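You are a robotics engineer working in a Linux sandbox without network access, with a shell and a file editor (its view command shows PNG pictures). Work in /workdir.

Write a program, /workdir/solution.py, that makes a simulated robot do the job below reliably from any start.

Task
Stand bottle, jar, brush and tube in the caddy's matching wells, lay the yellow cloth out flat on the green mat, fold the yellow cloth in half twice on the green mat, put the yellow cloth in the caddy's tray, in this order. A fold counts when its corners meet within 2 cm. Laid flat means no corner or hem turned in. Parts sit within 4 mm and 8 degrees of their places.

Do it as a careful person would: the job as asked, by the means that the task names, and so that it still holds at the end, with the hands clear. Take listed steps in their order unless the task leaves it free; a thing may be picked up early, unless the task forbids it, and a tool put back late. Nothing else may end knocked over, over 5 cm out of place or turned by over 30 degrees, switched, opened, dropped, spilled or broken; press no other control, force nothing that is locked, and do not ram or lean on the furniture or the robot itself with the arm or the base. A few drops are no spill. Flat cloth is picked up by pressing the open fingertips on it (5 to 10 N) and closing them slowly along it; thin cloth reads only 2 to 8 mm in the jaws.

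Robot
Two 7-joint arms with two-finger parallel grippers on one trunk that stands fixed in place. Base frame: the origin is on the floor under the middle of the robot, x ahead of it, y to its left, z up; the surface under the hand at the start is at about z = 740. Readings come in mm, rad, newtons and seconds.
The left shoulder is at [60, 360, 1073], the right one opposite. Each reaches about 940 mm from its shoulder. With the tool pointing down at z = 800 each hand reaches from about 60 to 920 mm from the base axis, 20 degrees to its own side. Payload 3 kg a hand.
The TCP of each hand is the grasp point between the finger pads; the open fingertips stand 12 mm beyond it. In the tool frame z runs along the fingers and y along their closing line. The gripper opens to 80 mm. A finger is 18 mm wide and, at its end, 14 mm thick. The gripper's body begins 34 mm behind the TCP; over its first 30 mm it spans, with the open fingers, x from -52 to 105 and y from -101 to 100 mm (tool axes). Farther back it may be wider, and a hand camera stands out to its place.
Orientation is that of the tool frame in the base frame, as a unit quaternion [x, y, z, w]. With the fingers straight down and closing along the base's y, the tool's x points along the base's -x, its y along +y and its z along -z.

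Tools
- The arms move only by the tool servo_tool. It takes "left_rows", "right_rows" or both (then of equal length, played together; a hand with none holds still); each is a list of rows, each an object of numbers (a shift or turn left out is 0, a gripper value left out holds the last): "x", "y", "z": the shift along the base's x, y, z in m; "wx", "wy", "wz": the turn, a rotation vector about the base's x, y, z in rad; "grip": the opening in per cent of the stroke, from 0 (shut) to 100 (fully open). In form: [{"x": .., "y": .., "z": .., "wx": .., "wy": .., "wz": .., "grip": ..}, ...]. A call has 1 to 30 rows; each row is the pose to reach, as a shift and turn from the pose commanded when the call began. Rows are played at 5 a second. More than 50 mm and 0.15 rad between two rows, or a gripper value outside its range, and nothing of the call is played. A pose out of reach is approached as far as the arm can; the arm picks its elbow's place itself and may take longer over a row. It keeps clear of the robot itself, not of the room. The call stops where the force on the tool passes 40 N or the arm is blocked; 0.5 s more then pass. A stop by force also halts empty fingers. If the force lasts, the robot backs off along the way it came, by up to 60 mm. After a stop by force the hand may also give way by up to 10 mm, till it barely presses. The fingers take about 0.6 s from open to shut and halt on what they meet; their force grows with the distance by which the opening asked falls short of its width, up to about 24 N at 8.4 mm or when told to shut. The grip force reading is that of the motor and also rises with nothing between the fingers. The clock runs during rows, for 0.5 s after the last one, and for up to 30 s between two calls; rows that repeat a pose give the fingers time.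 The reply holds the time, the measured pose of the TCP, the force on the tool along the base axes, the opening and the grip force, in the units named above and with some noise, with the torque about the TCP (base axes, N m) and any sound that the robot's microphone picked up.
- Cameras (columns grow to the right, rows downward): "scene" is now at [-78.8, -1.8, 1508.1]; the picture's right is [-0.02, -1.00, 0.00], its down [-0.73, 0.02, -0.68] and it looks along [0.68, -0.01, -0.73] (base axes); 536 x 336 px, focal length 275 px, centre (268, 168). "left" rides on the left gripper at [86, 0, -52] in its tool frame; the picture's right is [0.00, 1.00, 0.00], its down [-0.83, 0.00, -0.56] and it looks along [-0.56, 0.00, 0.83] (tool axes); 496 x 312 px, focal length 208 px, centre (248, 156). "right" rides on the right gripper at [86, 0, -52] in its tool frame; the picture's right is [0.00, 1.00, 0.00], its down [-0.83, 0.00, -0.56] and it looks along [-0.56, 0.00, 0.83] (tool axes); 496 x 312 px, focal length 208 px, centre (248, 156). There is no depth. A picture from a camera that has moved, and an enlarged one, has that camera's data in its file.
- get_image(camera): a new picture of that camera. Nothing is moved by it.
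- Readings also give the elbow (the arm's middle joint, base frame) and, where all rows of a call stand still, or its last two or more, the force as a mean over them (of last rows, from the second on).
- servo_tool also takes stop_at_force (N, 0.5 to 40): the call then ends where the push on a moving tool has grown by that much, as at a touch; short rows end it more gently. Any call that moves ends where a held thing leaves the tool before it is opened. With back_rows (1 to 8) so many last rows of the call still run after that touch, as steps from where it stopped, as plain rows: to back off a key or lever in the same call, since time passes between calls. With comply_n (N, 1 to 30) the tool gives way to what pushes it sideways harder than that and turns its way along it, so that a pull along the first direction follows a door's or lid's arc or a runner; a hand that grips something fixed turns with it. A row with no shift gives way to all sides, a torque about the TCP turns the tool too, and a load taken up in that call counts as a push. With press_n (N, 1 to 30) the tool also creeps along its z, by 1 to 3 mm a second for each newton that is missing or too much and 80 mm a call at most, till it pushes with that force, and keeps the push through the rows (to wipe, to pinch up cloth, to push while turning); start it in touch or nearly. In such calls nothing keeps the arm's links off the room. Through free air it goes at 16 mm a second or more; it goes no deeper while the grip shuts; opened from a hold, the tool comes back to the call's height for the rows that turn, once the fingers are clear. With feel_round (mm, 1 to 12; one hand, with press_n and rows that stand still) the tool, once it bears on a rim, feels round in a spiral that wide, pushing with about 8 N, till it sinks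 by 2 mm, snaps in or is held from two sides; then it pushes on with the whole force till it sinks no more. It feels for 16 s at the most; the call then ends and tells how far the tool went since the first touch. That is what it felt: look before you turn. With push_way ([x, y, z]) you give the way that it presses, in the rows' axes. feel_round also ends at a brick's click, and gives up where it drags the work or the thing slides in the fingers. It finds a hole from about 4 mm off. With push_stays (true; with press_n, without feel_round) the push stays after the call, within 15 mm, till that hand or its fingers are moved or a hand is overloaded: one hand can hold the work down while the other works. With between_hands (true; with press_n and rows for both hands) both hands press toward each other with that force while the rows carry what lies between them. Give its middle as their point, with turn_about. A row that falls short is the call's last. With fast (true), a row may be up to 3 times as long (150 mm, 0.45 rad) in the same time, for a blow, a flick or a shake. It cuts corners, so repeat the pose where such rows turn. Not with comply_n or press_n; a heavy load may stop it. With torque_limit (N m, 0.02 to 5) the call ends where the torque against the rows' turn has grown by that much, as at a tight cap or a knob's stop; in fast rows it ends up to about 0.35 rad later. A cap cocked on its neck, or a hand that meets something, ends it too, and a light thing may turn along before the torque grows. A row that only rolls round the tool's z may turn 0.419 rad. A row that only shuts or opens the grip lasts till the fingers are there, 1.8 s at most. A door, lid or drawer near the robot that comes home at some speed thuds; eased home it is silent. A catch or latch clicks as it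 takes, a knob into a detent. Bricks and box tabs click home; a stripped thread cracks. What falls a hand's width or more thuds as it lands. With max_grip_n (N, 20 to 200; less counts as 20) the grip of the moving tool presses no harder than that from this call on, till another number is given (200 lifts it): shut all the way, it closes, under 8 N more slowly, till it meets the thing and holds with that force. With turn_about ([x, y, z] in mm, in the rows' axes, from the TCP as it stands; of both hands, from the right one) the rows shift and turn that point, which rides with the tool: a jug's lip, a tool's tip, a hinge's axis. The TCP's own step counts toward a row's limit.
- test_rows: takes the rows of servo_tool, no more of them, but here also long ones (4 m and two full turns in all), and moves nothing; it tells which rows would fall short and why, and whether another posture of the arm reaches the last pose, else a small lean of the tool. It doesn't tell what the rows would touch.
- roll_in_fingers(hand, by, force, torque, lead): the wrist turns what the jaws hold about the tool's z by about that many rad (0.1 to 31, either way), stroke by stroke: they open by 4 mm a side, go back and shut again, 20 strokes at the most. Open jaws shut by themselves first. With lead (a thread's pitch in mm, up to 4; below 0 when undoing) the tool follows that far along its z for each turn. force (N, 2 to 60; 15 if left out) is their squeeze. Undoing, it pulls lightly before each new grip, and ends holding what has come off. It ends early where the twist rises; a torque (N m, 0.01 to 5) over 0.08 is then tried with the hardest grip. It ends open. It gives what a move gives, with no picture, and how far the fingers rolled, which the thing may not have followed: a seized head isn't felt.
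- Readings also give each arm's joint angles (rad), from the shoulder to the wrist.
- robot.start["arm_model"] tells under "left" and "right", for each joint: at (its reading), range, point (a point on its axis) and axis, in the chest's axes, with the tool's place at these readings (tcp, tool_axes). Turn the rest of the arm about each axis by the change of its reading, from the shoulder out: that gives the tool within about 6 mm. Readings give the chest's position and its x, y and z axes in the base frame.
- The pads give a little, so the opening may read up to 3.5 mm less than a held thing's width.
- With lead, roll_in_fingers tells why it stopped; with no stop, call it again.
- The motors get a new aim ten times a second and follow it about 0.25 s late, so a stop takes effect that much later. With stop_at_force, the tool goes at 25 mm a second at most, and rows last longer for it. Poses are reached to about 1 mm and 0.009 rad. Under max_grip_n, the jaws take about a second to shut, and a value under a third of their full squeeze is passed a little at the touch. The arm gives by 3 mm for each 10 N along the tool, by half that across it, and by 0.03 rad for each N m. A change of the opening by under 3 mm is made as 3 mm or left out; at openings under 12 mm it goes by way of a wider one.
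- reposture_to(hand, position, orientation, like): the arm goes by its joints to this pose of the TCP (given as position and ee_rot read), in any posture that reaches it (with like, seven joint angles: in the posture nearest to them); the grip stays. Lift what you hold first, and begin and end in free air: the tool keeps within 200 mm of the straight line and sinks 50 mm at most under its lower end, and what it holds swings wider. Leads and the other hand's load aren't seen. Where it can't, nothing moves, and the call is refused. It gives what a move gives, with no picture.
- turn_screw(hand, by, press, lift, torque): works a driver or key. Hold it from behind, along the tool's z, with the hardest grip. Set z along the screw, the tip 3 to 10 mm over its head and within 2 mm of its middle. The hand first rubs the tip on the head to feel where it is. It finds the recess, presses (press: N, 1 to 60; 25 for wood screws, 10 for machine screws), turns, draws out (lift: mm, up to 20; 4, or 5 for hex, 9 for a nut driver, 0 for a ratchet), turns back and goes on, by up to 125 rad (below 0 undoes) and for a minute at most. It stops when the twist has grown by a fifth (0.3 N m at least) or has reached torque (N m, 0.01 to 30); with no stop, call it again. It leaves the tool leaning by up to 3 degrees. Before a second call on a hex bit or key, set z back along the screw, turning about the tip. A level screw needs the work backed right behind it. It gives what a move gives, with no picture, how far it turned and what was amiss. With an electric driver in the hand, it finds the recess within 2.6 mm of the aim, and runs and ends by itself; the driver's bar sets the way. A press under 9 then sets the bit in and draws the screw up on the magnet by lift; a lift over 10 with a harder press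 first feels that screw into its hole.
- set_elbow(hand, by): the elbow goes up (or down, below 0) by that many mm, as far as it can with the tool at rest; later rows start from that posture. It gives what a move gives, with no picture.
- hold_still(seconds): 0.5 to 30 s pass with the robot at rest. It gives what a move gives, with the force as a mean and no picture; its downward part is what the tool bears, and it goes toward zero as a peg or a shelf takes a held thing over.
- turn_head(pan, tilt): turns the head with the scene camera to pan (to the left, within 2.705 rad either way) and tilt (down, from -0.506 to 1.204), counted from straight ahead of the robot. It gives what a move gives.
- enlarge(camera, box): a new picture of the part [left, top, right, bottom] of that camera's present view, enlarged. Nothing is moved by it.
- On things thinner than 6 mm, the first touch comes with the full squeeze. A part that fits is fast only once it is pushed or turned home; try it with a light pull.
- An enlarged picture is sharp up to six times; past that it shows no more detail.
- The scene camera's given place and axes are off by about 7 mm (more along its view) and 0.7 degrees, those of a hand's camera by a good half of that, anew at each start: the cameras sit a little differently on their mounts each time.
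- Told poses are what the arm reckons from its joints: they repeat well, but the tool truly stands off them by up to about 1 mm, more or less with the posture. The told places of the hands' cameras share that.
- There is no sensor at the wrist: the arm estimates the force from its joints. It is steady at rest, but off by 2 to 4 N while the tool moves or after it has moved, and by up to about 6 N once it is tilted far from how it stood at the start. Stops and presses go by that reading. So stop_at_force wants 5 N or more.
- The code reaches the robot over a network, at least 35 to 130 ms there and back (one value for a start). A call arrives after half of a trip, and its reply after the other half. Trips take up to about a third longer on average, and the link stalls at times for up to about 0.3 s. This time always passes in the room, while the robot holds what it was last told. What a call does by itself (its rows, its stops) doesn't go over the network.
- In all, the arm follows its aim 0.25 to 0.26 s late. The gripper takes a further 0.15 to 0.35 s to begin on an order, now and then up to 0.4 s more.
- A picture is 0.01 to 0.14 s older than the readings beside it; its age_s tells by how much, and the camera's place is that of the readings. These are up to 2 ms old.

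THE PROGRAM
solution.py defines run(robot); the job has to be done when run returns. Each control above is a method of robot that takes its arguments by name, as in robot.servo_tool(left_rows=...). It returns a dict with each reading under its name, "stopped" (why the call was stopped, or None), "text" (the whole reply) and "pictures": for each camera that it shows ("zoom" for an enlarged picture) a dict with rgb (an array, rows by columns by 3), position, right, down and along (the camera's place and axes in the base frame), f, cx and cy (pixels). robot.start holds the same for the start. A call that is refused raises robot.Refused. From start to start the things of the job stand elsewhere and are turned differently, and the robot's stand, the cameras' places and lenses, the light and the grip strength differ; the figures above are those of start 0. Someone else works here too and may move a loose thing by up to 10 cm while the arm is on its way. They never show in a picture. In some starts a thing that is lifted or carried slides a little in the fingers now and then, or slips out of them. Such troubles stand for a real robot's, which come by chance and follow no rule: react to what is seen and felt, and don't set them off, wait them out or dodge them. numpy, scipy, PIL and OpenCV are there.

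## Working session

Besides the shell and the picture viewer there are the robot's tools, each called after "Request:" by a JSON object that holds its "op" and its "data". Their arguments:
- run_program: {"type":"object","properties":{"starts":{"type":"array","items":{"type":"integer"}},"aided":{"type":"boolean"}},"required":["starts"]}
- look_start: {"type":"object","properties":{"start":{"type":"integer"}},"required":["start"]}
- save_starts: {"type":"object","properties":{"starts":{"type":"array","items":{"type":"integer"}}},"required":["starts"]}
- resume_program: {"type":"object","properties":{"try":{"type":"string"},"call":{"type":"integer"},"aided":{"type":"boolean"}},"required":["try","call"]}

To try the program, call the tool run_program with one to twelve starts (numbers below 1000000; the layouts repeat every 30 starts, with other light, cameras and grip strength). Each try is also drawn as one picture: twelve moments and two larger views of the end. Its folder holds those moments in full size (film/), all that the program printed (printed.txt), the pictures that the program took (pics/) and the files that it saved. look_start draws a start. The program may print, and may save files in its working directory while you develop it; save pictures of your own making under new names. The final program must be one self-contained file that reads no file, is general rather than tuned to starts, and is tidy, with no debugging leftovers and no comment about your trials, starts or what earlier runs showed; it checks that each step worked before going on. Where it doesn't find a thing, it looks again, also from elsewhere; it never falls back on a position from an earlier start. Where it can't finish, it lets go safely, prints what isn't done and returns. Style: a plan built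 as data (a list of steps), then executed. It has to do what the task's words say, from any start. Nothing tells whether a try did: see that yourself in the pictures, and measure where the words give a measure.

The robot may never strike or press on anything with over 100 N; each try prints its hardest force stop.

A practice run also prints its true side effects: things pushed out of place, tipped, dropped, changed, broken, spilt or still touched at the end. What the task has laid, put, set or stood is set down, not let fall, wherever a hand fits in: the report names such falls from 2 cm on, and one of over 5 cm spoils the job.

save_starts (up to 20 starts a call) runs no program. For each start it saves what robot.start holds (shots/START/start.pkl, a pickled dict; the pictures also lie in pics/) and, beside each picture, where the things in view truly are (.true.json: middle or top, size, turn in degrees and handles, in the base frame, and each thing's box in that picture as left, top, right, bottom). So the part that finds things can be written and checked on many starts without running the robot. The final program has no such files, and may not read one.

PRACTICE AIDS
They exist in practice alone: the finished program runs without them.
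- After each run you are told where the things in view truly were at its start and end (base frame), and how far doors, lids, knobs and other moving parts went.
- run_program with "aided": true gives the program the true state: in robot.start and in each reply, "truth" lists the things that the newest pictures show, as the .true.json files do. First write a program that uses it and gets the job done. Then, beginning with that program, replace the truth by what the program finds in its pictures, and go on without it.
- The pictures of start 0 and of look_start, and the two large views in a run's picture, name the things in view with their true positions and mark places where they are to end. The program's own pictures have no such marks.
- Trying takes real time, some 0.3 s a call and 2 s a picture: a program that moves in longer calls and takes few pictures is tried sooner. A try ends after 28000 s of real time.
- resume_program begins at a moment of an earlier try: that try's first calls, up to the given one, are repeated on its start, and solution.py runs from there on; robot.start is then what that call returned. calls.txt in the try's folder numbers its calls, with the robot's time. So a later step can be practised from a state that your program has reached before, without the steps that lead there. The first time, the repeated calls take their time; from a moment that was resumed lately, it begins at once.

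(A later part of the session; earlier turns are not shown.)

```bash
cd /workdir; grep -E "^(73|63|60|87|78|64):" -A6 tmp/l58.txt | grep -v "^     =\|^--" | fold -w 230 | head -70
```

```text
60: SPREAD !a_tip_of_the_cloth_lie [#36:270] SPREAD [#49:578 a^20 b_14 c^79 d_21] NEAR [#57:834 c_41] in [#60:850 c_32] FLIP [#65:564] NEAR [#75:852 b_18] in [#78:817 b^14] SIDE [#86:852 c^15] =FLAT@583
     SPREAD [#116:579 a_31 b_20 c^52] NEAR [#122:824 a_27] in [#126:831 a_19] SIDE [#132:846 b_19] in [#134:847 b_20] SIDE [#142:799 c_33] in [#146:807 c_26] FLIP [#151:552 b^26] NEAR [#159:847 b^17] in [#161:846 b^16] SIDE [#167:
852 c^18] in [#170:834 c^16] SPREAD [#182:378] SPREAD [#194:497 a^61 b^29 c^51 d^95] SPREAD [#206:488 a_108 c^36 d^131]
61: SPREAD [#43:510 a^22 c_155 d_30] NEAR [#49:761 a_43 d_29] in [#55:824 d_16] SIDE [#61:859] =FLAT@439
     SPREAD !a_tip_of_the_cloth_lie [#126:344] SPREAD [#138:299] SPREAD [#152:511] NEAR [#158:710 c_21 d^72] in [#163:714 a^45 c_20 d^64] FLIP [#168:530] NEAR [#178:820 b^16 d_20] in [#184:829 b^17 d_17] SIDE [#190:843 c^19] =FLAT
@1243
63: SPREAD [#45:545] NEAR [#51:719 a^29 c_25 d_80] in [#56:724 a^25 d_58] SIDE [#62:697 a_31 b^14 d^67] in [#65:695 a_34 b^16 d^63] SIDE !the_cloth_lies_out_of_ [#67:695 a_35 b^16 d^62] NEAR [#73:696 a_50 b^23 d^90] in [#78:687 a_
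56 b^22 d_90] SIDE [#84:668 a^112 b_79 c^18 d^60] in [#90:742 a_102 b_79 c^24] SPREAD !a_tip_of_the_cloth_lie [#99:360] SPREAD [#111:541] NEAR [#117:708 b^34 c_101 d^70] in [#121:725 b^23 c_96 d^71] FLIP [#126:514 b^25] NEAR [#135
:795 c^18] in [#141:857] =FLAT@1087
     SPREAD [#172:621] NEAR [#180:829 c_14] in [#186:843] SIDE [#194:848] =FLAT@1417
    
64: SPREAD !an_arm_fell_short_of_i [#36:225] SPREAD !an_arm_fell_short_of_i [#44:244] SPREAD [#56:505] NEAR [#64:826 a^14] in [#69:826] SIDE [#77:842 b^18] =FLAT@571
     SPREAD !the_cloth_slipped_out_ [#146:226] SPREAD !a_tip_of_the_cloth_lie [#151:251] SPREAD [#165:586] NEAR [#171:759 b_22 c_63] in [#177:779 b_15 c_65] FLIP [#184:568 b^15] NEAR !the_cloth_slipped_out_ [#191:196] SPREAD !the_
cloth_slipped_out_ [#202:255]
66: SPREAD !the_cloth_slipped_out_ [#38:281] SPREAD [#50:681 a_21 b^25 c^89] NEAR [#56:832 a_14 c_19] =FLAT@397
73: SPREAD [#45:436] SPREAD [#57:537 b_64] SPREAD !a_tip_of_the_cloth_lie [#66:404] SPREAD [#78:429] SPREAD !a_tip_of_the_cloth_lie [#88:547 a^37 c^124 d_58] SPREAD [#100:408] SPREAD [#114:526 a^53 b^28 d^100] SPREAD [#128:424] SP
READ [#140:587] NEAR [#146:830 a^17 c^38] in [#149:793 a^14 c_31] FLIP [#156:530 b^29] NEAR [#166:812 b^25 d_21] in [#171:823 b^25 d_19] SIDE [#181:778 a_20 c^31 d^26] in [#186:779 a_14 c^25]
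77: SPREAD !stopped_in_row_14_(rig [#44:238] SPREAD !a_tip_of_the_cloth_lie [#53:306] SPREAD [#65:247] SPREAD [#77:407] SPREAD [#89:696 a_16 b^18 c_19] NEAR [#95:840] =FLAT@691
     SPREAD !a_tip_of_the_cloth_lie [#160:310] SPREAD [#172:451] SPREAD [#184:597 a_39 c_68] SPREAD [#196:564 b^24 c^3557 d^53] NEAR [#202:791 b^16 c_47] in [#209:807 c_48] FLIP [#214:537 b^33] NEAR [#224:843 d^19] =FLAT@1503
    
78: SPREAD [#43:666 a^17 c_121 d_48] NEAR [#51:787 a^33 c_51] in [#57:856] =FLAT@425
     SPREAD !a_tip_of_the_cloth_lie [#126:350] SPREAD !a_tip_of_the_cloth_lie [#136:219] SPREAD [#151:471] SPREAD [#165:521 a^23 b_16 c_111 d^98] SPREAD !a_tip_of_the_cloth_lie [#174:666 b^28 c_14 d_49] NEAR !the_cloth_is_no_longe
r [#177:666 b^27 c_14 d_49] SPREAD [#189:576 b_39 c_92] NEAR [#195:640 b^55 c_69 d_15] in [#199:662 a_23 b_67 c_43 d_20] SPREAD [#211:568 a^21 c^110 d_25]
80: SPREAD [#43:332] SPREAD !an_arm_fell_short_of_i [#50:164] SPREAD [#65:353] SPREAD [#77:522 b^33 c^54 d^16] NEAR [#83:811 b^14 d_22] in [#89:819] SIDE [#97:838 a^17] =FLAT@712
87: SPREAD [#43:678 b^14 c^74 d_21] NEAR [#49:800] in [#53:818] SIDE [#59:827 d_18] in [#63:854] SIDE [#71:857] =FLAT@508
     SPREAD [#139:490 b^33 c^124 d^55] SPREAD [#154:610 a^24 c_86 d_32] NEAR [#160:703 a^21 c^17 d_93] in [#166:721 a^15 c^15 d_93] SIDE [#174:650 a_86 d^66] in [#177:627 a_74 b^25 d^62] NEAR [#183:660 a_84 b^18 d^73] in [#189:647
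 a_92 b^14 c^19 d^68] NEAR [#197:676 a_71 b^20 d^50] in [#202:674 a_60 b^17 d^60] NEAR [#208:690 a_49 d^48]
```

```bash
cd /workdir; for f in runs/05[78]_*/log.txt; do grep -B8 "a tip of the cloth lies out" $f | awk -v f=${f:5:11} '/^ pinch/{p=$2} /TRUE take_tip/{t=$0; n=$3} /^ tip/{tip=$0} /SETBACK.*a tip/{sub(/.*#[0-9]* /,"",t); print f, n, "after", p, tip, t; p=""}'; done | cut -c1-200; echo; for f in runs/058_start6*/log.txt; do grep -B3 "^ pinch" $f | grep -A3 "^ tip" | awk '/^ tip/{tip=$0} /^ pinch/{print $2, tip}'; done | sort | awk '{printf "%s; ", $0}' | fold -w 230
```

```text
057_start35 #78 after left  tip [-92.1, -45.5] 94 135 [[-90, 14, 5], [-109, -180, 25], [3, -124, 23], [-38, -151, 107]] 0.22 134.0
057_start35 #84 after right  tip [-96.6, -7.0] 94 172 [[-79, -122, 92], [-84, -162, 14], [-125, 23, 12], [-65, -184, 11]] 0.27 138.0
057_start35 #207 after left  tip [-209.4, 45.2] 176 124 [[-79, -58, 6], [-147, -47, 1], [-233, 191, 26], [-233, 84, 9]] 0.35 53.0
057_start42 #167 after left  tip [-214.1, 60.7] 170 110 [[-223, 180, 31], [-160, -1, 11], [-15, -51, 4], [-216, 117, 3]] 0.28 58.0
057_start46 #56 after right  tip [-90.5, -119.3] 79 74 [[-40, -78, 36], [-1, -148, 36], [-100, -147, 1], [-41, -146, 113]] 0.16 143.0
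057_start46 #139 after right  tip [-32.9, -55.1] 74 112 [[-83, -82, 9], [-42, -25, 7], [-197, -200, 1], [-55, -105, 17]] 0.26 128.0
057_start54 #157 after left  tip [-296.8, 84.8] 156 123 [[-333, 117, 32], [-197, 170, 24], [-21, -4, 3], [-171, 117, 6]] 0.39 63.0
058_start60 #34 after right  tip [-128.4, 57.2] 68 244 [[-143, 86, 3], [-222, -127, 15], [-30, -100, 125], [-122, -182, 1]] 0.44 143.0
058_start61 #124 after left  tip [-249.4, 95.7] 152 83 [[-252, 130, 1], [-3, -4, 1], [-53, -86, 5], [-274, 93, 1]] 0.36 59.0
058_start61 #228 after right  tip [-71.0, -109.8] 114 68 [[-96, -104, 1], [-78, -172, 1], [-67, -72, 10], [-71, -85, 6]] 0.13 130.0
058_start63 #97 after left  tip [-265.3, 18.2] 170 162 [[-58, 85, 1], [-72, 46, 1], [-241, 191, 37], [-297, -13, 21]] 0.38 66.0
058_start64 #149 after right  tip [-101.2, -39.4] 70 144 [[-63, -65, 1], [-26, -239, 36], [-93, -130, 24], [-97, -54, 1]] 0.24 134.0
058_start68 #41 after left  tip [-287.7, -4.7] 150 191 [[-232, 172, 15], [-78, 17, 7], [-76, -173, 1], [-319, -8, 2]] 0.7 56.0
058_start73 #64 after left  tip [-248.3, 30.6] 172 144 [[-231, 49, 6], [4, -14, 1], [-217, 47, 1], [-199, 153, 1]] 0.42 62.0
058_start73 #86 after left  tip [-273.0, 14.6] 170 167 [[-247, 182, 21], [-132, -25, 12], [-72, -132, 3], [-285, 28, 18]] 0.58 61.0
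058_start77 #51 after left  tip [-189.8, 23.4] 172 149 [[-114, -24, 9], [-9, 8, 8], [-216, 5, 5], [-231, 172, 17]] 0.31 58.0
058_start77 #158 after left  tip [-188.9, 99.6] 126 74 [[-242, 112, 2], [-234, 114, 4], [3, -3, 1], [10, 9, 12]] 0.2 61.0
058_start78 #124 after right  tip [-215.4, 14.7] 167 155 [[-237, 195, 26], [-214, -17, 7], [-6, -58, 1], [-237, 3, 4]] 0.35 55.0
058_start78 #134 after right  tip [-88.8, -108.6] 95 81 [[-169, -154, 3], [-110, -83, 7], [-110, -153, 35], [-76, -100, 1]] 0.19 133.0
058_start78 #172 after left  tip [-281.3, 0.8] 179 183 [[-347, 38, 31], [-132, -114, 21], [7, 40, 2], [-202, 158, 18]] 0.7 54.0
058_start84 #117 after left  tip [-196.0, 35.7] -178 135 [[-291, 107, 1], [-221, 152, 2], [-48, -59, 1], [-65, -83, 1]] 0.44 55.0
058_start84 #123 after right  tip [-89.8, -98.7] 80 88 [[-57, -72, 9], [-77, -62, 1], [-34, -114, 92], [-32, -103, 117]] 0.19 134.0

left  tip [-134.7, -13.5] 54 183; left  tip [-136.2, -85.1] 103 130; left  tip [-145.0, -32.1] 65 175; left  tip [-152.2, -112.7] 107 130; left  tip [-157.0, -19.3] 99 193; left  tip [-160.8, 14.6] 86 221; left  tip [-161.3, -22.2
] 113 193; left  tip [-164.4, -51.6] 92 174; left  tip [-168.8, 13.5] 109 225; left  tip [-169.3, -26.5] 70 195; left  tip [-173.8, -62.3] 96 174; left  tip [-176.1, -53.4] 113 182; left  tip [-180.2, -5.5] 103 218; left  tip [-18
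1.7, -93.9] 122 165; left  tip [-187.2, 28.6] 78 249; left  tip [-187.3, -99.5] 118 168; left  tip [-190.9, -47.5] 92 197; left  tip [-191.8, 44.0] 101 264; left  tip [-194.7, -41.3] 101 204; left  tip [-199.5, -60.8] 81 197; left
  tip [-207.8, 57.6] 99 283; left  tip [-208.1, -85.0] 101 193; left  tip [-214.4, -1.3] 87 245; left  tip [-236.0, -19.1] 65 250; left  tip [-246.8, 12.6] 106 279; right  tip [-137.7, 13.0] -179 173; right  tip [-150.0, -30.8] -1
71 210; right  tip [-160.1, -37.2] -174 213; right  tip [-162.6, -29.0] 167 204; right  tip [-168.6, -66.7] -179 240; right  tip [-181.3, -37.1] -177 209; right  tip [-191.9, -9.8] -174 181; right  tip [-194.8, -36.7] -162 208; ri
ght  tip [-195.1, -56.1] -171 227; right  tip [-196.9, -15.5] -178 186; right  tip [-204.3, -58.5] -172 229; right  tip [-208.6, -43.6] -176 214; right  tip [-209.3, 4.7] 172 166; right  tip [-216.6, -30.5] 172 201; right  tip [-2
18.9, 15.3] 168 155; right  tip [-223.3, -41.4] -179 212; right  tip [-224.0, -69.8] -173 240; right  tip [-231.4, -19.5] 178 190; right  tip [-232.0, 16.7] 175 155; right  tip [-232.5, -40.0] 173 212; right  tip [-233.7, -30.1] 1
66 201; right  tip [-233.9, -22.5] 173 194; right  tip [-253.0, -29.5] 165 204; right  tip [-255.4, -36.9] 167 212; 
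```

```bash
cd /workdir; sed -n '140,$p' src/20_see.py; python dev/tq.py 058
```

```text
def spot_caddy(view, near):
    """Roughly where the caddy's grey floor shows."""
    grid = Grid(Frame(near, 0.0), 750, 5.0)
    cell, _ = best_cell(cv2.blur(view.sample(view.likeness(SLATE), grid.points(FLOOR)), (35, 35)))
    return grid.place(cell)


def rim_lines(view, grid):
    """Thin light lines at the height of the caddy's rims."""
    points = grid.points(RIM)
    light = view.sample(np.ascontiguousarray(view.tones[..., 0]), points)
    lines = cv2.GaussianBlur(light, (0, 0), 0.6 / grid.cell) - cv2.GaussianBlur(light, (0, 0), 2.5 / grid.cell)
    return np.tanh(lines / 0.12) * ndimage.binary_erosion(view.shows(points), iterations=int(3 / grid.cell))


def caddy_rims():
    side = np.linspace(-TRAY_HALF, TRAY_HALF, 48)
    edges = [np.c_[side, np.full(48, sign * TRAY_HALF)] for sign in (-1, 1)]
    return np.vstack(edges + [edge[:, ::-1] for edge in edges] + [circle(i.well, i.well_radius) for i in ITEMS])


def turned(points, angle):
    return points @ np.array([[np.cos(angle), np.sin(angle)], [-np.sin(angle), np.cos(angle)]])


def line_strength(lines, grid, points):
    cells = (points - grid.steps[0]) / grid.cell
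    return ndimage.map_coordinates(lines, [cells[:, 1], cells[:, 0]], order=1).mean()


def climb(score, start, steps):
    simplex = np.vstack([start, start + np.diag(steps)])
    result = optimize.minimize(lambda x: -score(x), start, method="Nelder-Mead",
                               options={"initial_simplex": simplex, "xatol": 0.002, "fatol": 1e-4})
    return result.x, -result.fun


def find_caddy(view, near):
    """The frame of the caddy's tray, with v towards the wells."""
    grid, rims = Grid(Frame(near, 0.0), 400, 1.0), caddy_rims()
    lines = rim_lines(view, grid)
    broad = cv2.resize(cv2.GaussianBlur(np.maximum(lines, 0), (0, 0), 1.5), (267, 267), interpolation=cv2.INTER_AREA)
    broad -= cv2.GaussianBlur(broad, (0, 0), 3)
    guesses = []
    for angle in np.radians(np.arange(0, 360, 1.5)):
        kernel = np.zeros((141, 141), np.float32)
        cells = np.round(turned(rims, angle) / 3 + 70).astype(int)
        np.add.at(kernel, (cells[:, 1], cells[:, 0]), 1.0)
        cell, score = best_cell(cv2.filter2D(broad, -1, kernel, borderType=cv2.BORDER_CONSTANT))
        guesses.append((score, 3.0 * cell[0] - 399, 3.0 * cell[1] - 399, angle))
    fits = [climb(lambda x: line_strength(lines, grid, turned(rims, x[2]) + x[:2]), np.array(guess[1:]), [1.5, 1.5, 0.01])
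            for guess in sorted(guesses)[-6:]]
    (u, v, angle), strength = max(fits, key=lambda fit: fit[1])
    log("caddy", u, v, angle, strength)  #D
    if strength < 0.17:
        raise Setback("the caddy is not in sight")
    return Frame(grid.frame.at(u, v), wrapped(angle))


def find_well(view, item, caddy, bodies):
    """The middle of the item's well, from the rims around it that the bodies leave in sight."""
    for body in bodies:
        view.hide(body.outline)
    grid = Grid(Frame(caddy.at(*item.well), caddy.angle), 130, 0.5)
    lines = rim_lines(view, grid)
    rims = caddy_rims() - item.well
    rims = rims[np.linalg.norm(rims, axis=1) < 105]
    shown = view.shows(grid.frame.at(*rims.T[:, None], RIM)).mean()
    start = max((np.array([u, v, 0.0]) for u in range(-8, 9) for v in range(-8, 9)),
                key=lambda x: line_strength(lines, grid, rims + x[:2]))
    fit, strength = climb(lambda x: line_strength(lines, grid, turned(rims, x[2]) + x[:2]), start, [0.5, 0.5, 0.01])
    log("well", item.name, fit, strength, shown)  #D
    if strength < 0.42 * shown:
        raise Setback(f"the well of the {item.name} is not where it was")
    return grid.frame.at(*fit[:2], FLOOR)


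class Finder:
    """Finds an item in pictures by its tones and edges. A guess is the item's middle followed by its axis."""

    def __init__(self, item, views):
        self.item, self.views = item, views
        self.fits = [[np.minimum(1.5 * view.likeness(tone), 1) * (1 - view.hidden) for *_, tone in item.parts]
                     for view in views]
        self.faces, edges = [], []
        ring = circle(np.zeros(3), 1.0)
        for low, high, radius, _ in item.parts:
            face = [(radius * way + h * UP, way) for way in ring[[-8, -4, 0, 4, 8]] for h in np.linspace(low + 2, high - 2, 5)]
            edges += [(radius * way + h * UP, way, 0 * UP) for way in ring[12::24] for h in np.arange(low + 2, high, 6)]
            for end, outward in ((0, -UP), (item.height, UP)):
                if end in (low, high):
                    face += [(share * radius * way + end * UP, outward * 2 * radius / (high - low))
                             for way in ring[::6] for share in (0.45, 0.85)]
                    edges += [(radius * way + end * UP, way, outward) for way in ring[::3]]
            self.faces.append(np.swapaxes(face, 0, 1))
        self.edges = np.swapaxes(edges, 0, 1)

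    def anywhere(self, near, half):
        """The item as it stands or lies about that place."""
        rng = np.random.default_rng(0)
        low, high, *_ = self.item.parts[0]
        peaks, axes = self._peaks(near, half), unit(rng.normal(size=(6000, 3)))
        middles = (rng.choice(peaks, len(axes), p=[0.6, 0.25, 0.15]) + axes * (self.item.height - low - high) / 2
                   + rng.normal(size=axes.shape) * self.item.radius / 2.5)
        free = self._improve(np.c_[middles, axes], [5, 5, 5, 0.25, 0.25, 0.25])
        guesses = [self._upright_guesses(near, 160), self._upright_guesses(peaks[0], 30), np.r_[free.middle, UP]]
        upright = self._improve(np.vstack(guesses), [4, 4, 4, 0, 0, 0])
        log(" found", self.item.name, free.middle, round(np.degrees(free.tilt)), round(np.degrees(heading(free.axis))), free.score, "up", upright.foot, upright.score / free.score, true(self.item.name))  #D
        return upright if upright.score > 0.88 * free.score else free

    def standing(self, foot):
        """The item, to a millimetre, by its edges alone, if it stands within a centimetre of that foot."""
        grid = Grid(Frame(foot, 0.0), 10, 0.4)
        middles = grid.points(foot[2] - TABLE + self.item.height / 2).reshape(-1, 3)
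        contrast = self._shares(np.c_[middles, np.tile(UP, (len(middles), 1))])[-1]
        cell, _ = best_cell(ndimage.gaussian_filter(contrast.reshape(len(grid.steps), -1), 1.5))
        body = Body(self.item, grid.place(cell, foot[2] - TABLE), UP)
        log(" stands", self.item.name, body.middle, self._scores(np.r_[body.middle, UP][None])[0], true(self.item.name))  #D
        return replace(body, score=self._scores(np.r_[body.middle, UP][None])[0])

    def fills(self, well):
        """Whether the item shows upright in that well."""
        log(" fills", self.item.name, self._scores(self._upright_guesses(well, 5, 1.0)).max(), true(self.item.name))  #D
        return self._scores(self._upright_guesses(well, 5, 1.0)).max() > self.item.well_score

    def _upright_guesses(self, near, half, cell=5.0):
        middles = Grid(Frame(near, 0.0), half, cell).points(FLOOR + self.item.height / 2).reshape(-1, 3)
        return np.c_[middles, np.tile(UP, (len(middles), 1))]

    def _peaks(self, near, half):
        """The three places in the room where all pictures show most of the first part's tone."""
        grid, heights = Grid(Frame(near, 0.0), half, 4.0), np.arange(8, 112, 6)
        room = np.array([cv2.GaussianBlur(sum(view.sample(fits[0], grid.points(height))
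                                              for view, fits in zip(self.views, self.fits)), (0, 0), self.item.parts[0][2] / 8)
                         for height in heights])
        peaks = np.argwhere(room == ndimage.maximum_filter(room, 9))
        peaks = peaks[np.argsort(-room[tuple(peaks.T)])[:3]]
        return grid.place(peaks[:, :0:-1], heights[peaks[:, 0]])

    def _improve(self, guesses, spread):
        """Varies the best guesses less and less; gives the body of the very best one."""
        rng = np.random.default_rng(0)
        for share in 0.75 ** np.arange(10):
            best = guesses[np.argsort(-self._scores(guesses))[:24]]
            guesses = np.vstack([best, np.repeat(best, 20, 0) + share * rng.normal(0, spread, (20 * len(best), 6))])
            guesses[:, 3:] = unit(guesses[:, 3:])
        scores = self._scores(guesses)
        middle, axis = guesses[np.argmax(scores)].reshape(2, 3)
        return Body(self.item, middle - self.item.height / 2 * axis, axis, scores.max())

    def _scores(self, guesses):
        middles, axes = guesses[:, :3], guesses[:, 3:]
        telling, *others, edges = self._shares(guesses)
        bottoms = (middles[:, 2] - TABLE - np.abs(axes[:, 2]) * self.item.height / 2
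                   - np.hypot(axes[:, 0], axes[:, 1]) * self.item.radius)
        resting = np.exp(-np.abs(bottoms - np.clip(bottoms, -6, RIM + 4)) / 20)
        return (telling + 0.2) ** 0.7 * np.prod(np.add(others, 0.2), 0) ** 0.5 * edges ** 1.5 * resting

    def _shares(self, guesses):
        sums = sum(self._evidence(view, fits, guesses[:, :3], guesses[:, 3:]) for view, fits in zip(self.views, self.fits))
        return sums[:, 0] / (sums[:, 1] + 1e-6)

    def _evidence(self, view, fits, middles, axes):
        """For each part's tone and for the edges: what speaks for each guess in one picture, and how much could."""
        feet, eye = (middles - self.item.height / 2 * axes)[:, None], unit(view.position - middles)
        side = unit(np.cross(axes, eye))
        frames = np.stack([np.cross(side, axes), side, axes], 1)
        facing = (frames @ eye[..., None])[..., 0]
        evidence = []
        for (points, normals), fit in zip(self.faces, fits):
            weights, points = np.maximum(facing @ normals.T, 0), feet + points @ frames
            evidence.append((weights * view.sample(fit, points), weights * (0.3 + 0.7 * view.shows(points))))
        points, sideways, endways = self.edges
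        weights, points = (facing @ sideways.T) * (facing @ endways.T) <= 0, feet + points @ frames
        step = max(1.0, 1.3 * np.linalg.norm(view.position - middles[0]) / view.focal) * unit(sideways + endways) @ frames
        change = (view.sample(view.tones, points + step) - view.sample(view.tones, points - step)) * [1, 2, 2]
        contrast, shown = np.minimum(np.linalg.norm(change, axis=-1), 1) ** 0.5, view.shows(points)
        evidence.append((weights * shown * contrast, weights * (0.3 + 0.7 * shown)))
        return np.array([np.sum(pair, -1) for pair in evidence])


058_start87  #118  err   9   6 sides [148. 149. 145. 161.] gaps [7.6 1.8 3.6 8.8] rag [6.  2.1 4.  6.9] stray 6.5 area 224
058_start61  #108  err  10   6 sides [150. 159. 146. 162.] gaps [9.6 1.3 3.8 7.4] rag [5.8 2.7 5.  5.5] stray 6.5 area 234
058_start78  #104  err  11  10 sides [156. 158. 144. 145.] gaps [4.7 5.1 5.7 4.4] rag [4.  6.7 4.7 3.3] stray 4.9 area 224
058_start80  #144  err  11   6 sides [150. 148. 145. 166.] gaps [5.6 2.4 1.3 8.2] rag [3.8 3.3 1.6 5.2] stray 5.8 area 228
058_start84  #211  err  15  15 sides [150. 158. 146. 152.] gaps [5.4 4.7 5.5 4.9] rag [ 6.  11.   4.9  4.2] stray 6.6 area 228
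058_start68  #229  err  15  12 sides [153. 142. 147. 163.] gaps [ 8.1  0.3  0.6 11. ] rag [6.5 2.5 2.2 7.8] stray 8.2 area 227
058_start66  #103  err  17  12 sides [148. 148. 147. 164.] gaps [7.2 0.7 8.9 7.3] rag [ 5.   2.4 11.4  6.8] stray 8.3 area 227
058_start66  #206  err  17   9 sides [147. 159. 143. 161.] gaps [5.5 2.1 3.5 5.7] rag [4.5 2.7 5.3 4.7] stray 4.4 area 230
058_start77  #142  err  19  14 sides [144. 171. 149. 155.] gaps [2.9 0.9 8.1 3.5] rag [2.7 5.9 9.6 3.2] stray 7.6 area 236
058_start84  #100  err  20  20 sides [153. 180. 149. 153.] gaps [ 5.5 11.2  5.8  7.4] rag [ 4.6 10.6  5.9  5.6] stray 10.2 area 246
058_start68  #107  err  23  23 sides [148. 155. 150. 157.] gaps [6.6 0.3 5.7 4.1] rag [4.4 1.9 6.5 2.8] stray 5.1 area 229
058_start64  #124  err 157 157 sides [144. 148. 147. 157.] gaps [6.2 0.9 8.6 2.8] rag [4.4 5.2 8.7 2.2] stray 8.0 area 218
```

```bash
cd /workdir; wc -l src/*.py; cat src/70_fold.py
```

```text
   398 src/10_base.py
   322 src/20_see.py
   401 src/30_items.py
   147 src/40_shape.py
   255 src/50_hold.py
   262 src/60_flat.py
   208 src/70_fold.py
    72 src/90_run.py
  2065 total
# ---------------------------------------------------------------- folding the cloth and putting it away

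SLIDE_PRESS, SLIDE_OPENING = 6.0, 60.0

# Ways of the nearer fingertip of each hand, as (v, height, roll, opening). These count from the table's edge.
BEFORE_THE_EDGE = [(-50, 70, 0.2, 70), (-50, 10, 1.0, 70), (-48, -32, 1.0, 70)]
UNDER_THE_HEM = [(-7, -32, 1.0, 70)]
CLOSING = [(-5, 3, 1.0, opening) for opening in (70, 59, 48, 36, 24, 14, 8, 3, 0, 0)]
RAISING = [(-5, 55, 0.6, 0), (-5, 150, 0.25, 0), (22, 143, 0.0, 0)]
LIFTING_OFF = [(-5, 55, 0.6, 0), (15, 110, 0.3, 0), (50, 185, 0.0, 0)]

# These count from where the hem is set down. As the jaws open, the flap that they held is stroked flat.
FORWARDS = [(-45, 52, -0.2, 0), (0, 6, -0.25, 0)]
STROKING_FORWARDS = [(-3, 6, -0.25, 10), (-6, 7, -0.125, 22), (-8, 10, 0, 36), (-8, 17, 0, 46), (-8, 17, 0, 46),
                     (-1, 16, 0, 46), (6, 13, 0, 46), (12, 9, 0, 46), (19, 5, 0, 46)]
BACKWARDS = [(100, 175, 0.0, 0), (100, 130, 0.0, 0), (50, 60, 0.15, 0), (0, 6, 0.25, 0)]
STROKING_BACKWARDS = [(-7, 5, 0.25, 10), (-16, 6, 0.125, 22), (-24, 10, 0, 30), (-24, 18, 0, 30), (-24, 18, 0, 30),
                      (-31, 17, 0, 30), (-37, 14, 0, 30), (-43, 10, 0, 30)]

# Ways of the cloth's middle over the mat, as (u, v, turn).
STRIP_TURN = [(-138, -70, -0.26), (-138, -58, -0.52), (-140, -48, -0.79), (-145, -42, -1.05), (-152, -38, -1.31),
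              (-160, -34, -np.pi / 2)]
PACKET_TURN = [(-160, -85, -0.8), (-160, -100, -np.pi / 2)]


@dataclass(frozen=True)
class Hem:
    """How the hands take a hem at the table's edge, and lay it down."""
    lane: float         # where its middle is along the mat
    overhang: float
    insets: dict        # of the hands from its ends
    leans: dict         # of the hands, apart
    bed: float          # the height of what it is laid on
    short: float        # by how much the fingertips stay short of where it is to lie
    thickness: float    # what the jaws read at least when they hold all its layers


SINGLE_HEM = Hem(-147.0, 24.0, {LEFT: 14.0, RIGHT: 14.0}, {LEFT: 0.0, RIGHT: 0.0}, 3.0, 12.0, 0.7)
DOUBLE_HEM = Hem(-160.0, 26.0, {LEFT: 10.0, RIGHT: 14.0}, {LEFT: 0.21, RIGHT: 0.33}, 8.0, 19.0, 1.5)
FOURFOLD_HEM = replace(DOUBLE_HEM, overhang=27.0, bed=10.0, thickness=3.1)
LEAST_HALF_HEM = 72.0


def facing(hand, frame, u, v, height, lean=0.0):
    """The pose in which the hand faces the other one along the frame's u."""
    yaw = frame.angle + np.pi * (hand == RIGHT)
    return pose(frame.at(u, v, height), yaw, lean, yaw)


def fingertip_way(frames, hem, way, bed=0.0):
    """The poses that lead the inner edge of each nearer fingertip that way through its hand's frame."""
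    paths = {hand: [] for hand in HANDS}
    for (v, height, roll, opening), (hand, frame) in product(way, frames.items()):
        upright, rolled = facing(hand, frame, 0, v, bed + height, hem.leans[hand]), Rotation.from_rotvec(roll * frame.u)
        turn = rolled * rotation(upright)
        point = upright[:3] - FINGERTIP * turn.apply(UP) + opening / 2 * rolled.apply(frame.v)
        paths[hand].append(reaching(hand, pose_of(point, turn, upright[5])))
    return paths


def openings_of(way):
    return [opening for *_, opening in way]


class Folding(Spreading):
    """Slides the near hem over the table's edge, takes it there by its faces and lays it where it belongs."""

    def slide(self, frames, stands):
        """Presses the open fingertips on the cloth, each hand at its (u, v, lean), and moves from frame to frame."""
        def poses(frame, height=None):
            return {hand: reaching(hand, facing(hand, frame, u, v, height or self.arms.height(hand), lean))
                    for hand, (u, v, lean) in stands.items()}

        self.bench.travel(poses(frames[0], 50), dict.fromkeys(stands, SLIDE_OPENING))
        self.arms.move(poses(frames[0], 24), step=8, stop_at_force=15, may_stop=True)
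        self.arms.jaws(dict.fromkeys(stands, [SLIDE_OPENING] * 6), press_n=SLIDE_PRESS)
        self.arms.move({hand: [poses(frame)[hand] for frame in frames[1:]] for hand in stands},
                       step=10, gently=True, press_n=SLIDE_PRESS)
        log(" slid", [self.arms.height(h).round(1).item() for h in stands], [self.arms.force(h).tolist() for h in stands])  #D
        self.arms.shift(stands, 40 * UP, step=15)
        snap(self, "slid")  #D

    def turn(self, way, stands):
        """Turns the folded cloth by a quarter, clockwise."""
        mat, (a, b, c, d) = self.bench.mat, self.corners(self.cloth)
        start = middle_between({LEFT: (a + d) / 2, RIGHT: (b + c) / 2})
        self.slide([start, *(Frame(mat.at(u, v), mat.angle + turn) for u, v, turn in way)], stands)

    def turn_strip(self):
        a, b, _, d = self.corners(self.cloth)
        if apart(a, b) > apart(a, d):
            self.turn(STRIP_TURN, {LEFT: (-98, 0, 0.12), RIGHT: (98, 0, 0.12)})

    def turn_packet(self):
        self.turn(PACKET_TURN, {RIGHT: (0, 0, 0.0)})

    def find_ends(self, hem, ends):
        """The ends of the near hem from close by, and the pictures of them."""
        middle, half = middle_between(ends), max(apart(*ends.values()) / 2, LEAST_HALF_HEM)
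        self.bench.travel({hand: reaching(hand, facing(hand, middle, SIDEWAYS[hand] * (half - hem.insets[hand]),
                                                       15, 90, hem.leans[hand])) for hand in HANDS})
        views = {hand: self.cameras.look(hand) for hand in HANDS}
        ends = {hand: Silhouette(views[hand], end, 80, 0.5, hem.bed).corner(-middle.v, SIDEWAYS[hand] * middle.u)
                for hand, end in ends.items()}
        log(" hem", self.bench.mat.local(list(ends.values()))); true_cloth(self.bench.mat, "hem")  #D
        return ends, views.values()

    def take_at_edge(self, hem):
        """Ends with the near hem in both hands. Gives for each of them its frame on the table's edge."""
        mat, ends, edge = self.bench.mat, dict(zip(HANDS, self.corners(self.cloth))), None
        for _ in range(3):
            ends, views = self.find_ends(hem, ends)
            edge = edge or Frame(mat.at(hem.lane, find_brink(views, mat, self.bench.mat_half)), mat.angle)
            half = max(apart(*ends.values()) / 2, LEAST_HALF_HEM)
            places = {hand: SIDEWAYS[hand] * (half - hem.insets[hand]) for hand in HANDS}
            self.slide([middle_between(ends), Frame(edge.at(0, -hem.overhang), edge.angle)],
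                       {hand: (u, 88, hem.leans[hand]) for hand, u in places.items()})
            frames = {hand: Frame(edge.at(u, 0), edge.angle) for hand, u in places.items()}
            if self.grip(hem, frames):
                return frames
            ends = {hand: edge.at(SIDEWAYS[hand] * half, -hem.overhang) for hand in HANDS}
        raise Setback("the hem could not be gripped")

    def grip(self, hem, frames):
        """Takes the overhanging hem from below and above. Where a hand misses it, both leave it as it lay."""
        way = partial(fingertip_way, frames, hem)
        self.arms.move(way(BEFORE_THE_EDGE), step=25, opening=dict.fromkeys(HANDS, openings_of(CLOSING)[0]))
        self.arms.move(way(UNDER_THE_HEM), step=12, stop_at_force=15)
        self.arms.move(way(CLOSING[:1]), step=8)
        self.arms.perform(way(CLOSING[1:]), openings_of(CLOSING[1:]))
        for force in (20, 200):
            self.arms.jaws(dict.fromkeys(HANDS, 0), max_grip_n=force)
        snap(self, "shut", HANDS)  #D
        if all(self.arms.holds(hand) and self.arms.width(hand) > hem.thickness for hand in HANDS):
            self.held = {hand: Pinch(frame.origin, -frame.v, 0.0, self.arms.yaw[hand]) for hand, frame in frames.items()}
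            return True
        self.arms.perform(way(CLOSING[::-1]), openings_of(CLOSING[::-1]))
        self.arms.move(way(UNDER_THE_HEM + BEFORE_THE_EDGE[::-1]), step=15)
        return False

    def lay_down(self, hem, frames, lowering, stroking):
        way = partial(fingertip_way, frames, hem, bed=hem.bed)
        self.arms.move(way(lowering), step=12, gently=True)
        snap(self, "down", HANDS)  #D
        self.check_hold()
        self.arms.perform(way(stroking), openings_of(stroking))
        self.held = {}
        self.arms.jaws(dict.fromkeys(HANDS, openings_of(stroking)[-1:] * 6), press_n=SLIDE_PRESS)
        self.arms.shift(HANDS, 45 * UP, step=15)
        snap(self, "folded", HANDS)  #D

    def fold(self, hem):
        """Lifts the near hem, looks where the far corners have come to lie, and lays it on them."""
        self.throws, self.last = MOST_THROWS, None
        frames, far = self.take_at_edge(hem), {}
        self.arms.move(fingertip_way(frames, hem, RAISING), step=15, gently=True)
        self.check_hold()
        for hand, frame in frames.items():
            cloth = Silhouette(self.cameras.look(hand), frame.at(0, 175), 110, 0.5, hem.bed)
            far[hand] = frame.local(cloth.corner(frame.v, SIDEWAYS[hand] * frame.u))
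            log(" far", hand, self.bench.mat.local(frame.at(*far[hand]))); true_cloth(self.bench.mat, "apex")  #D
        aside = np.mean([far[hand][0] - SIDEWAYS[hand] * hem.insets[hand] for hand in HANDS])
        aims = {hand: Frame(frame.at(aside, far[hand][1] - hem.short), frame.angle) for hand, frame in frames.items()}
        self.lay_down(hem, aims, FORWARDS, STROKING_FORWARDS)

    def put_away(self):
        """Carries the packet by its open side, so that its layers stay together, and lays it in the tray."""
        self.bench.survey_caddy()
        self.bench.park(LEFT)
        tray, frames = self.bench.caddy, self.take_at_edge(FOURFOLD_HEM)
        self.arms.move(fingertip_way(frames, FOURFOLD_HEM, LIFTING_OFF), step=15, gently=True)
        self.check_hold()
        snap(self, "apex")  #D
        half = apart(*(frame.origin for frame in frames.values())) / 2
        aims = {hand: Frame(tray.at(SIDEWAYS[hand] * half, -40), tray.angle) for hand in HANDS}
        self.lay_down(FOURFOLD_HEM, aims, BACKWARDS, STROKING_BACKWARDS)

    def check_meeting(self, corners, numbers, slack):
        """The layers have to end together at the corners with these numbers."""
        log(" ragged", self.cloth.raggedness(corners))  #D
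        if self.cloth.raggedness(corners)[numbers].max() > slack:
            raise Setback("the corners of the cloth do not meet")

    def check_first_fold(self):
        self.check_meeting(self.expect(SIDE, SIDE / 2, 13), [2, 3], 8.5)

    def check_strip(self):
        self.expect(SIDE, SIDE / 2, 17)

    def check_second_fold(self):
        self.check_meeting(self.expect(SIDE / 2, SIDE / 2, 14), [2], 7.5)

    def check_packet(self):
        self.expect(SIDE / 2, SIDE / 2, 19)

    def check_put_away(self):
        tray = self.bench.caddy
        self.bench.park(*HANDS)
        self.bench.travel({LEFT: pose(tray.at(0, -20, 240), tray.angle + np.pi / 2)})
        rough = Silhouette(self.cameras.look(LEFT), tray.origin, 300, height=FLOOR + 4)
        margins = rough.outline + 30 * unit(rough.outline - rough.middle)
        self.cloth = Silhouette(self.cameras.look(LEFT, margins), rough.middle, 300, height=FLOOR + 4)
        true_cloth(tray, "intray"); shape(self); log(" tray", tray.local(self.cloth.outline).min(0), tray.local(self.cloth.outline).max(0))  #D
        if np.abs(tray.local(self.cloth.outline)).max() > TRAY_HALF:
            raise Setback("the cloth does not lie within the tray")
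        self.check_meeting(self.rectangle(SIDE / 2, SIDE / 2, 30), [1], 10)
```

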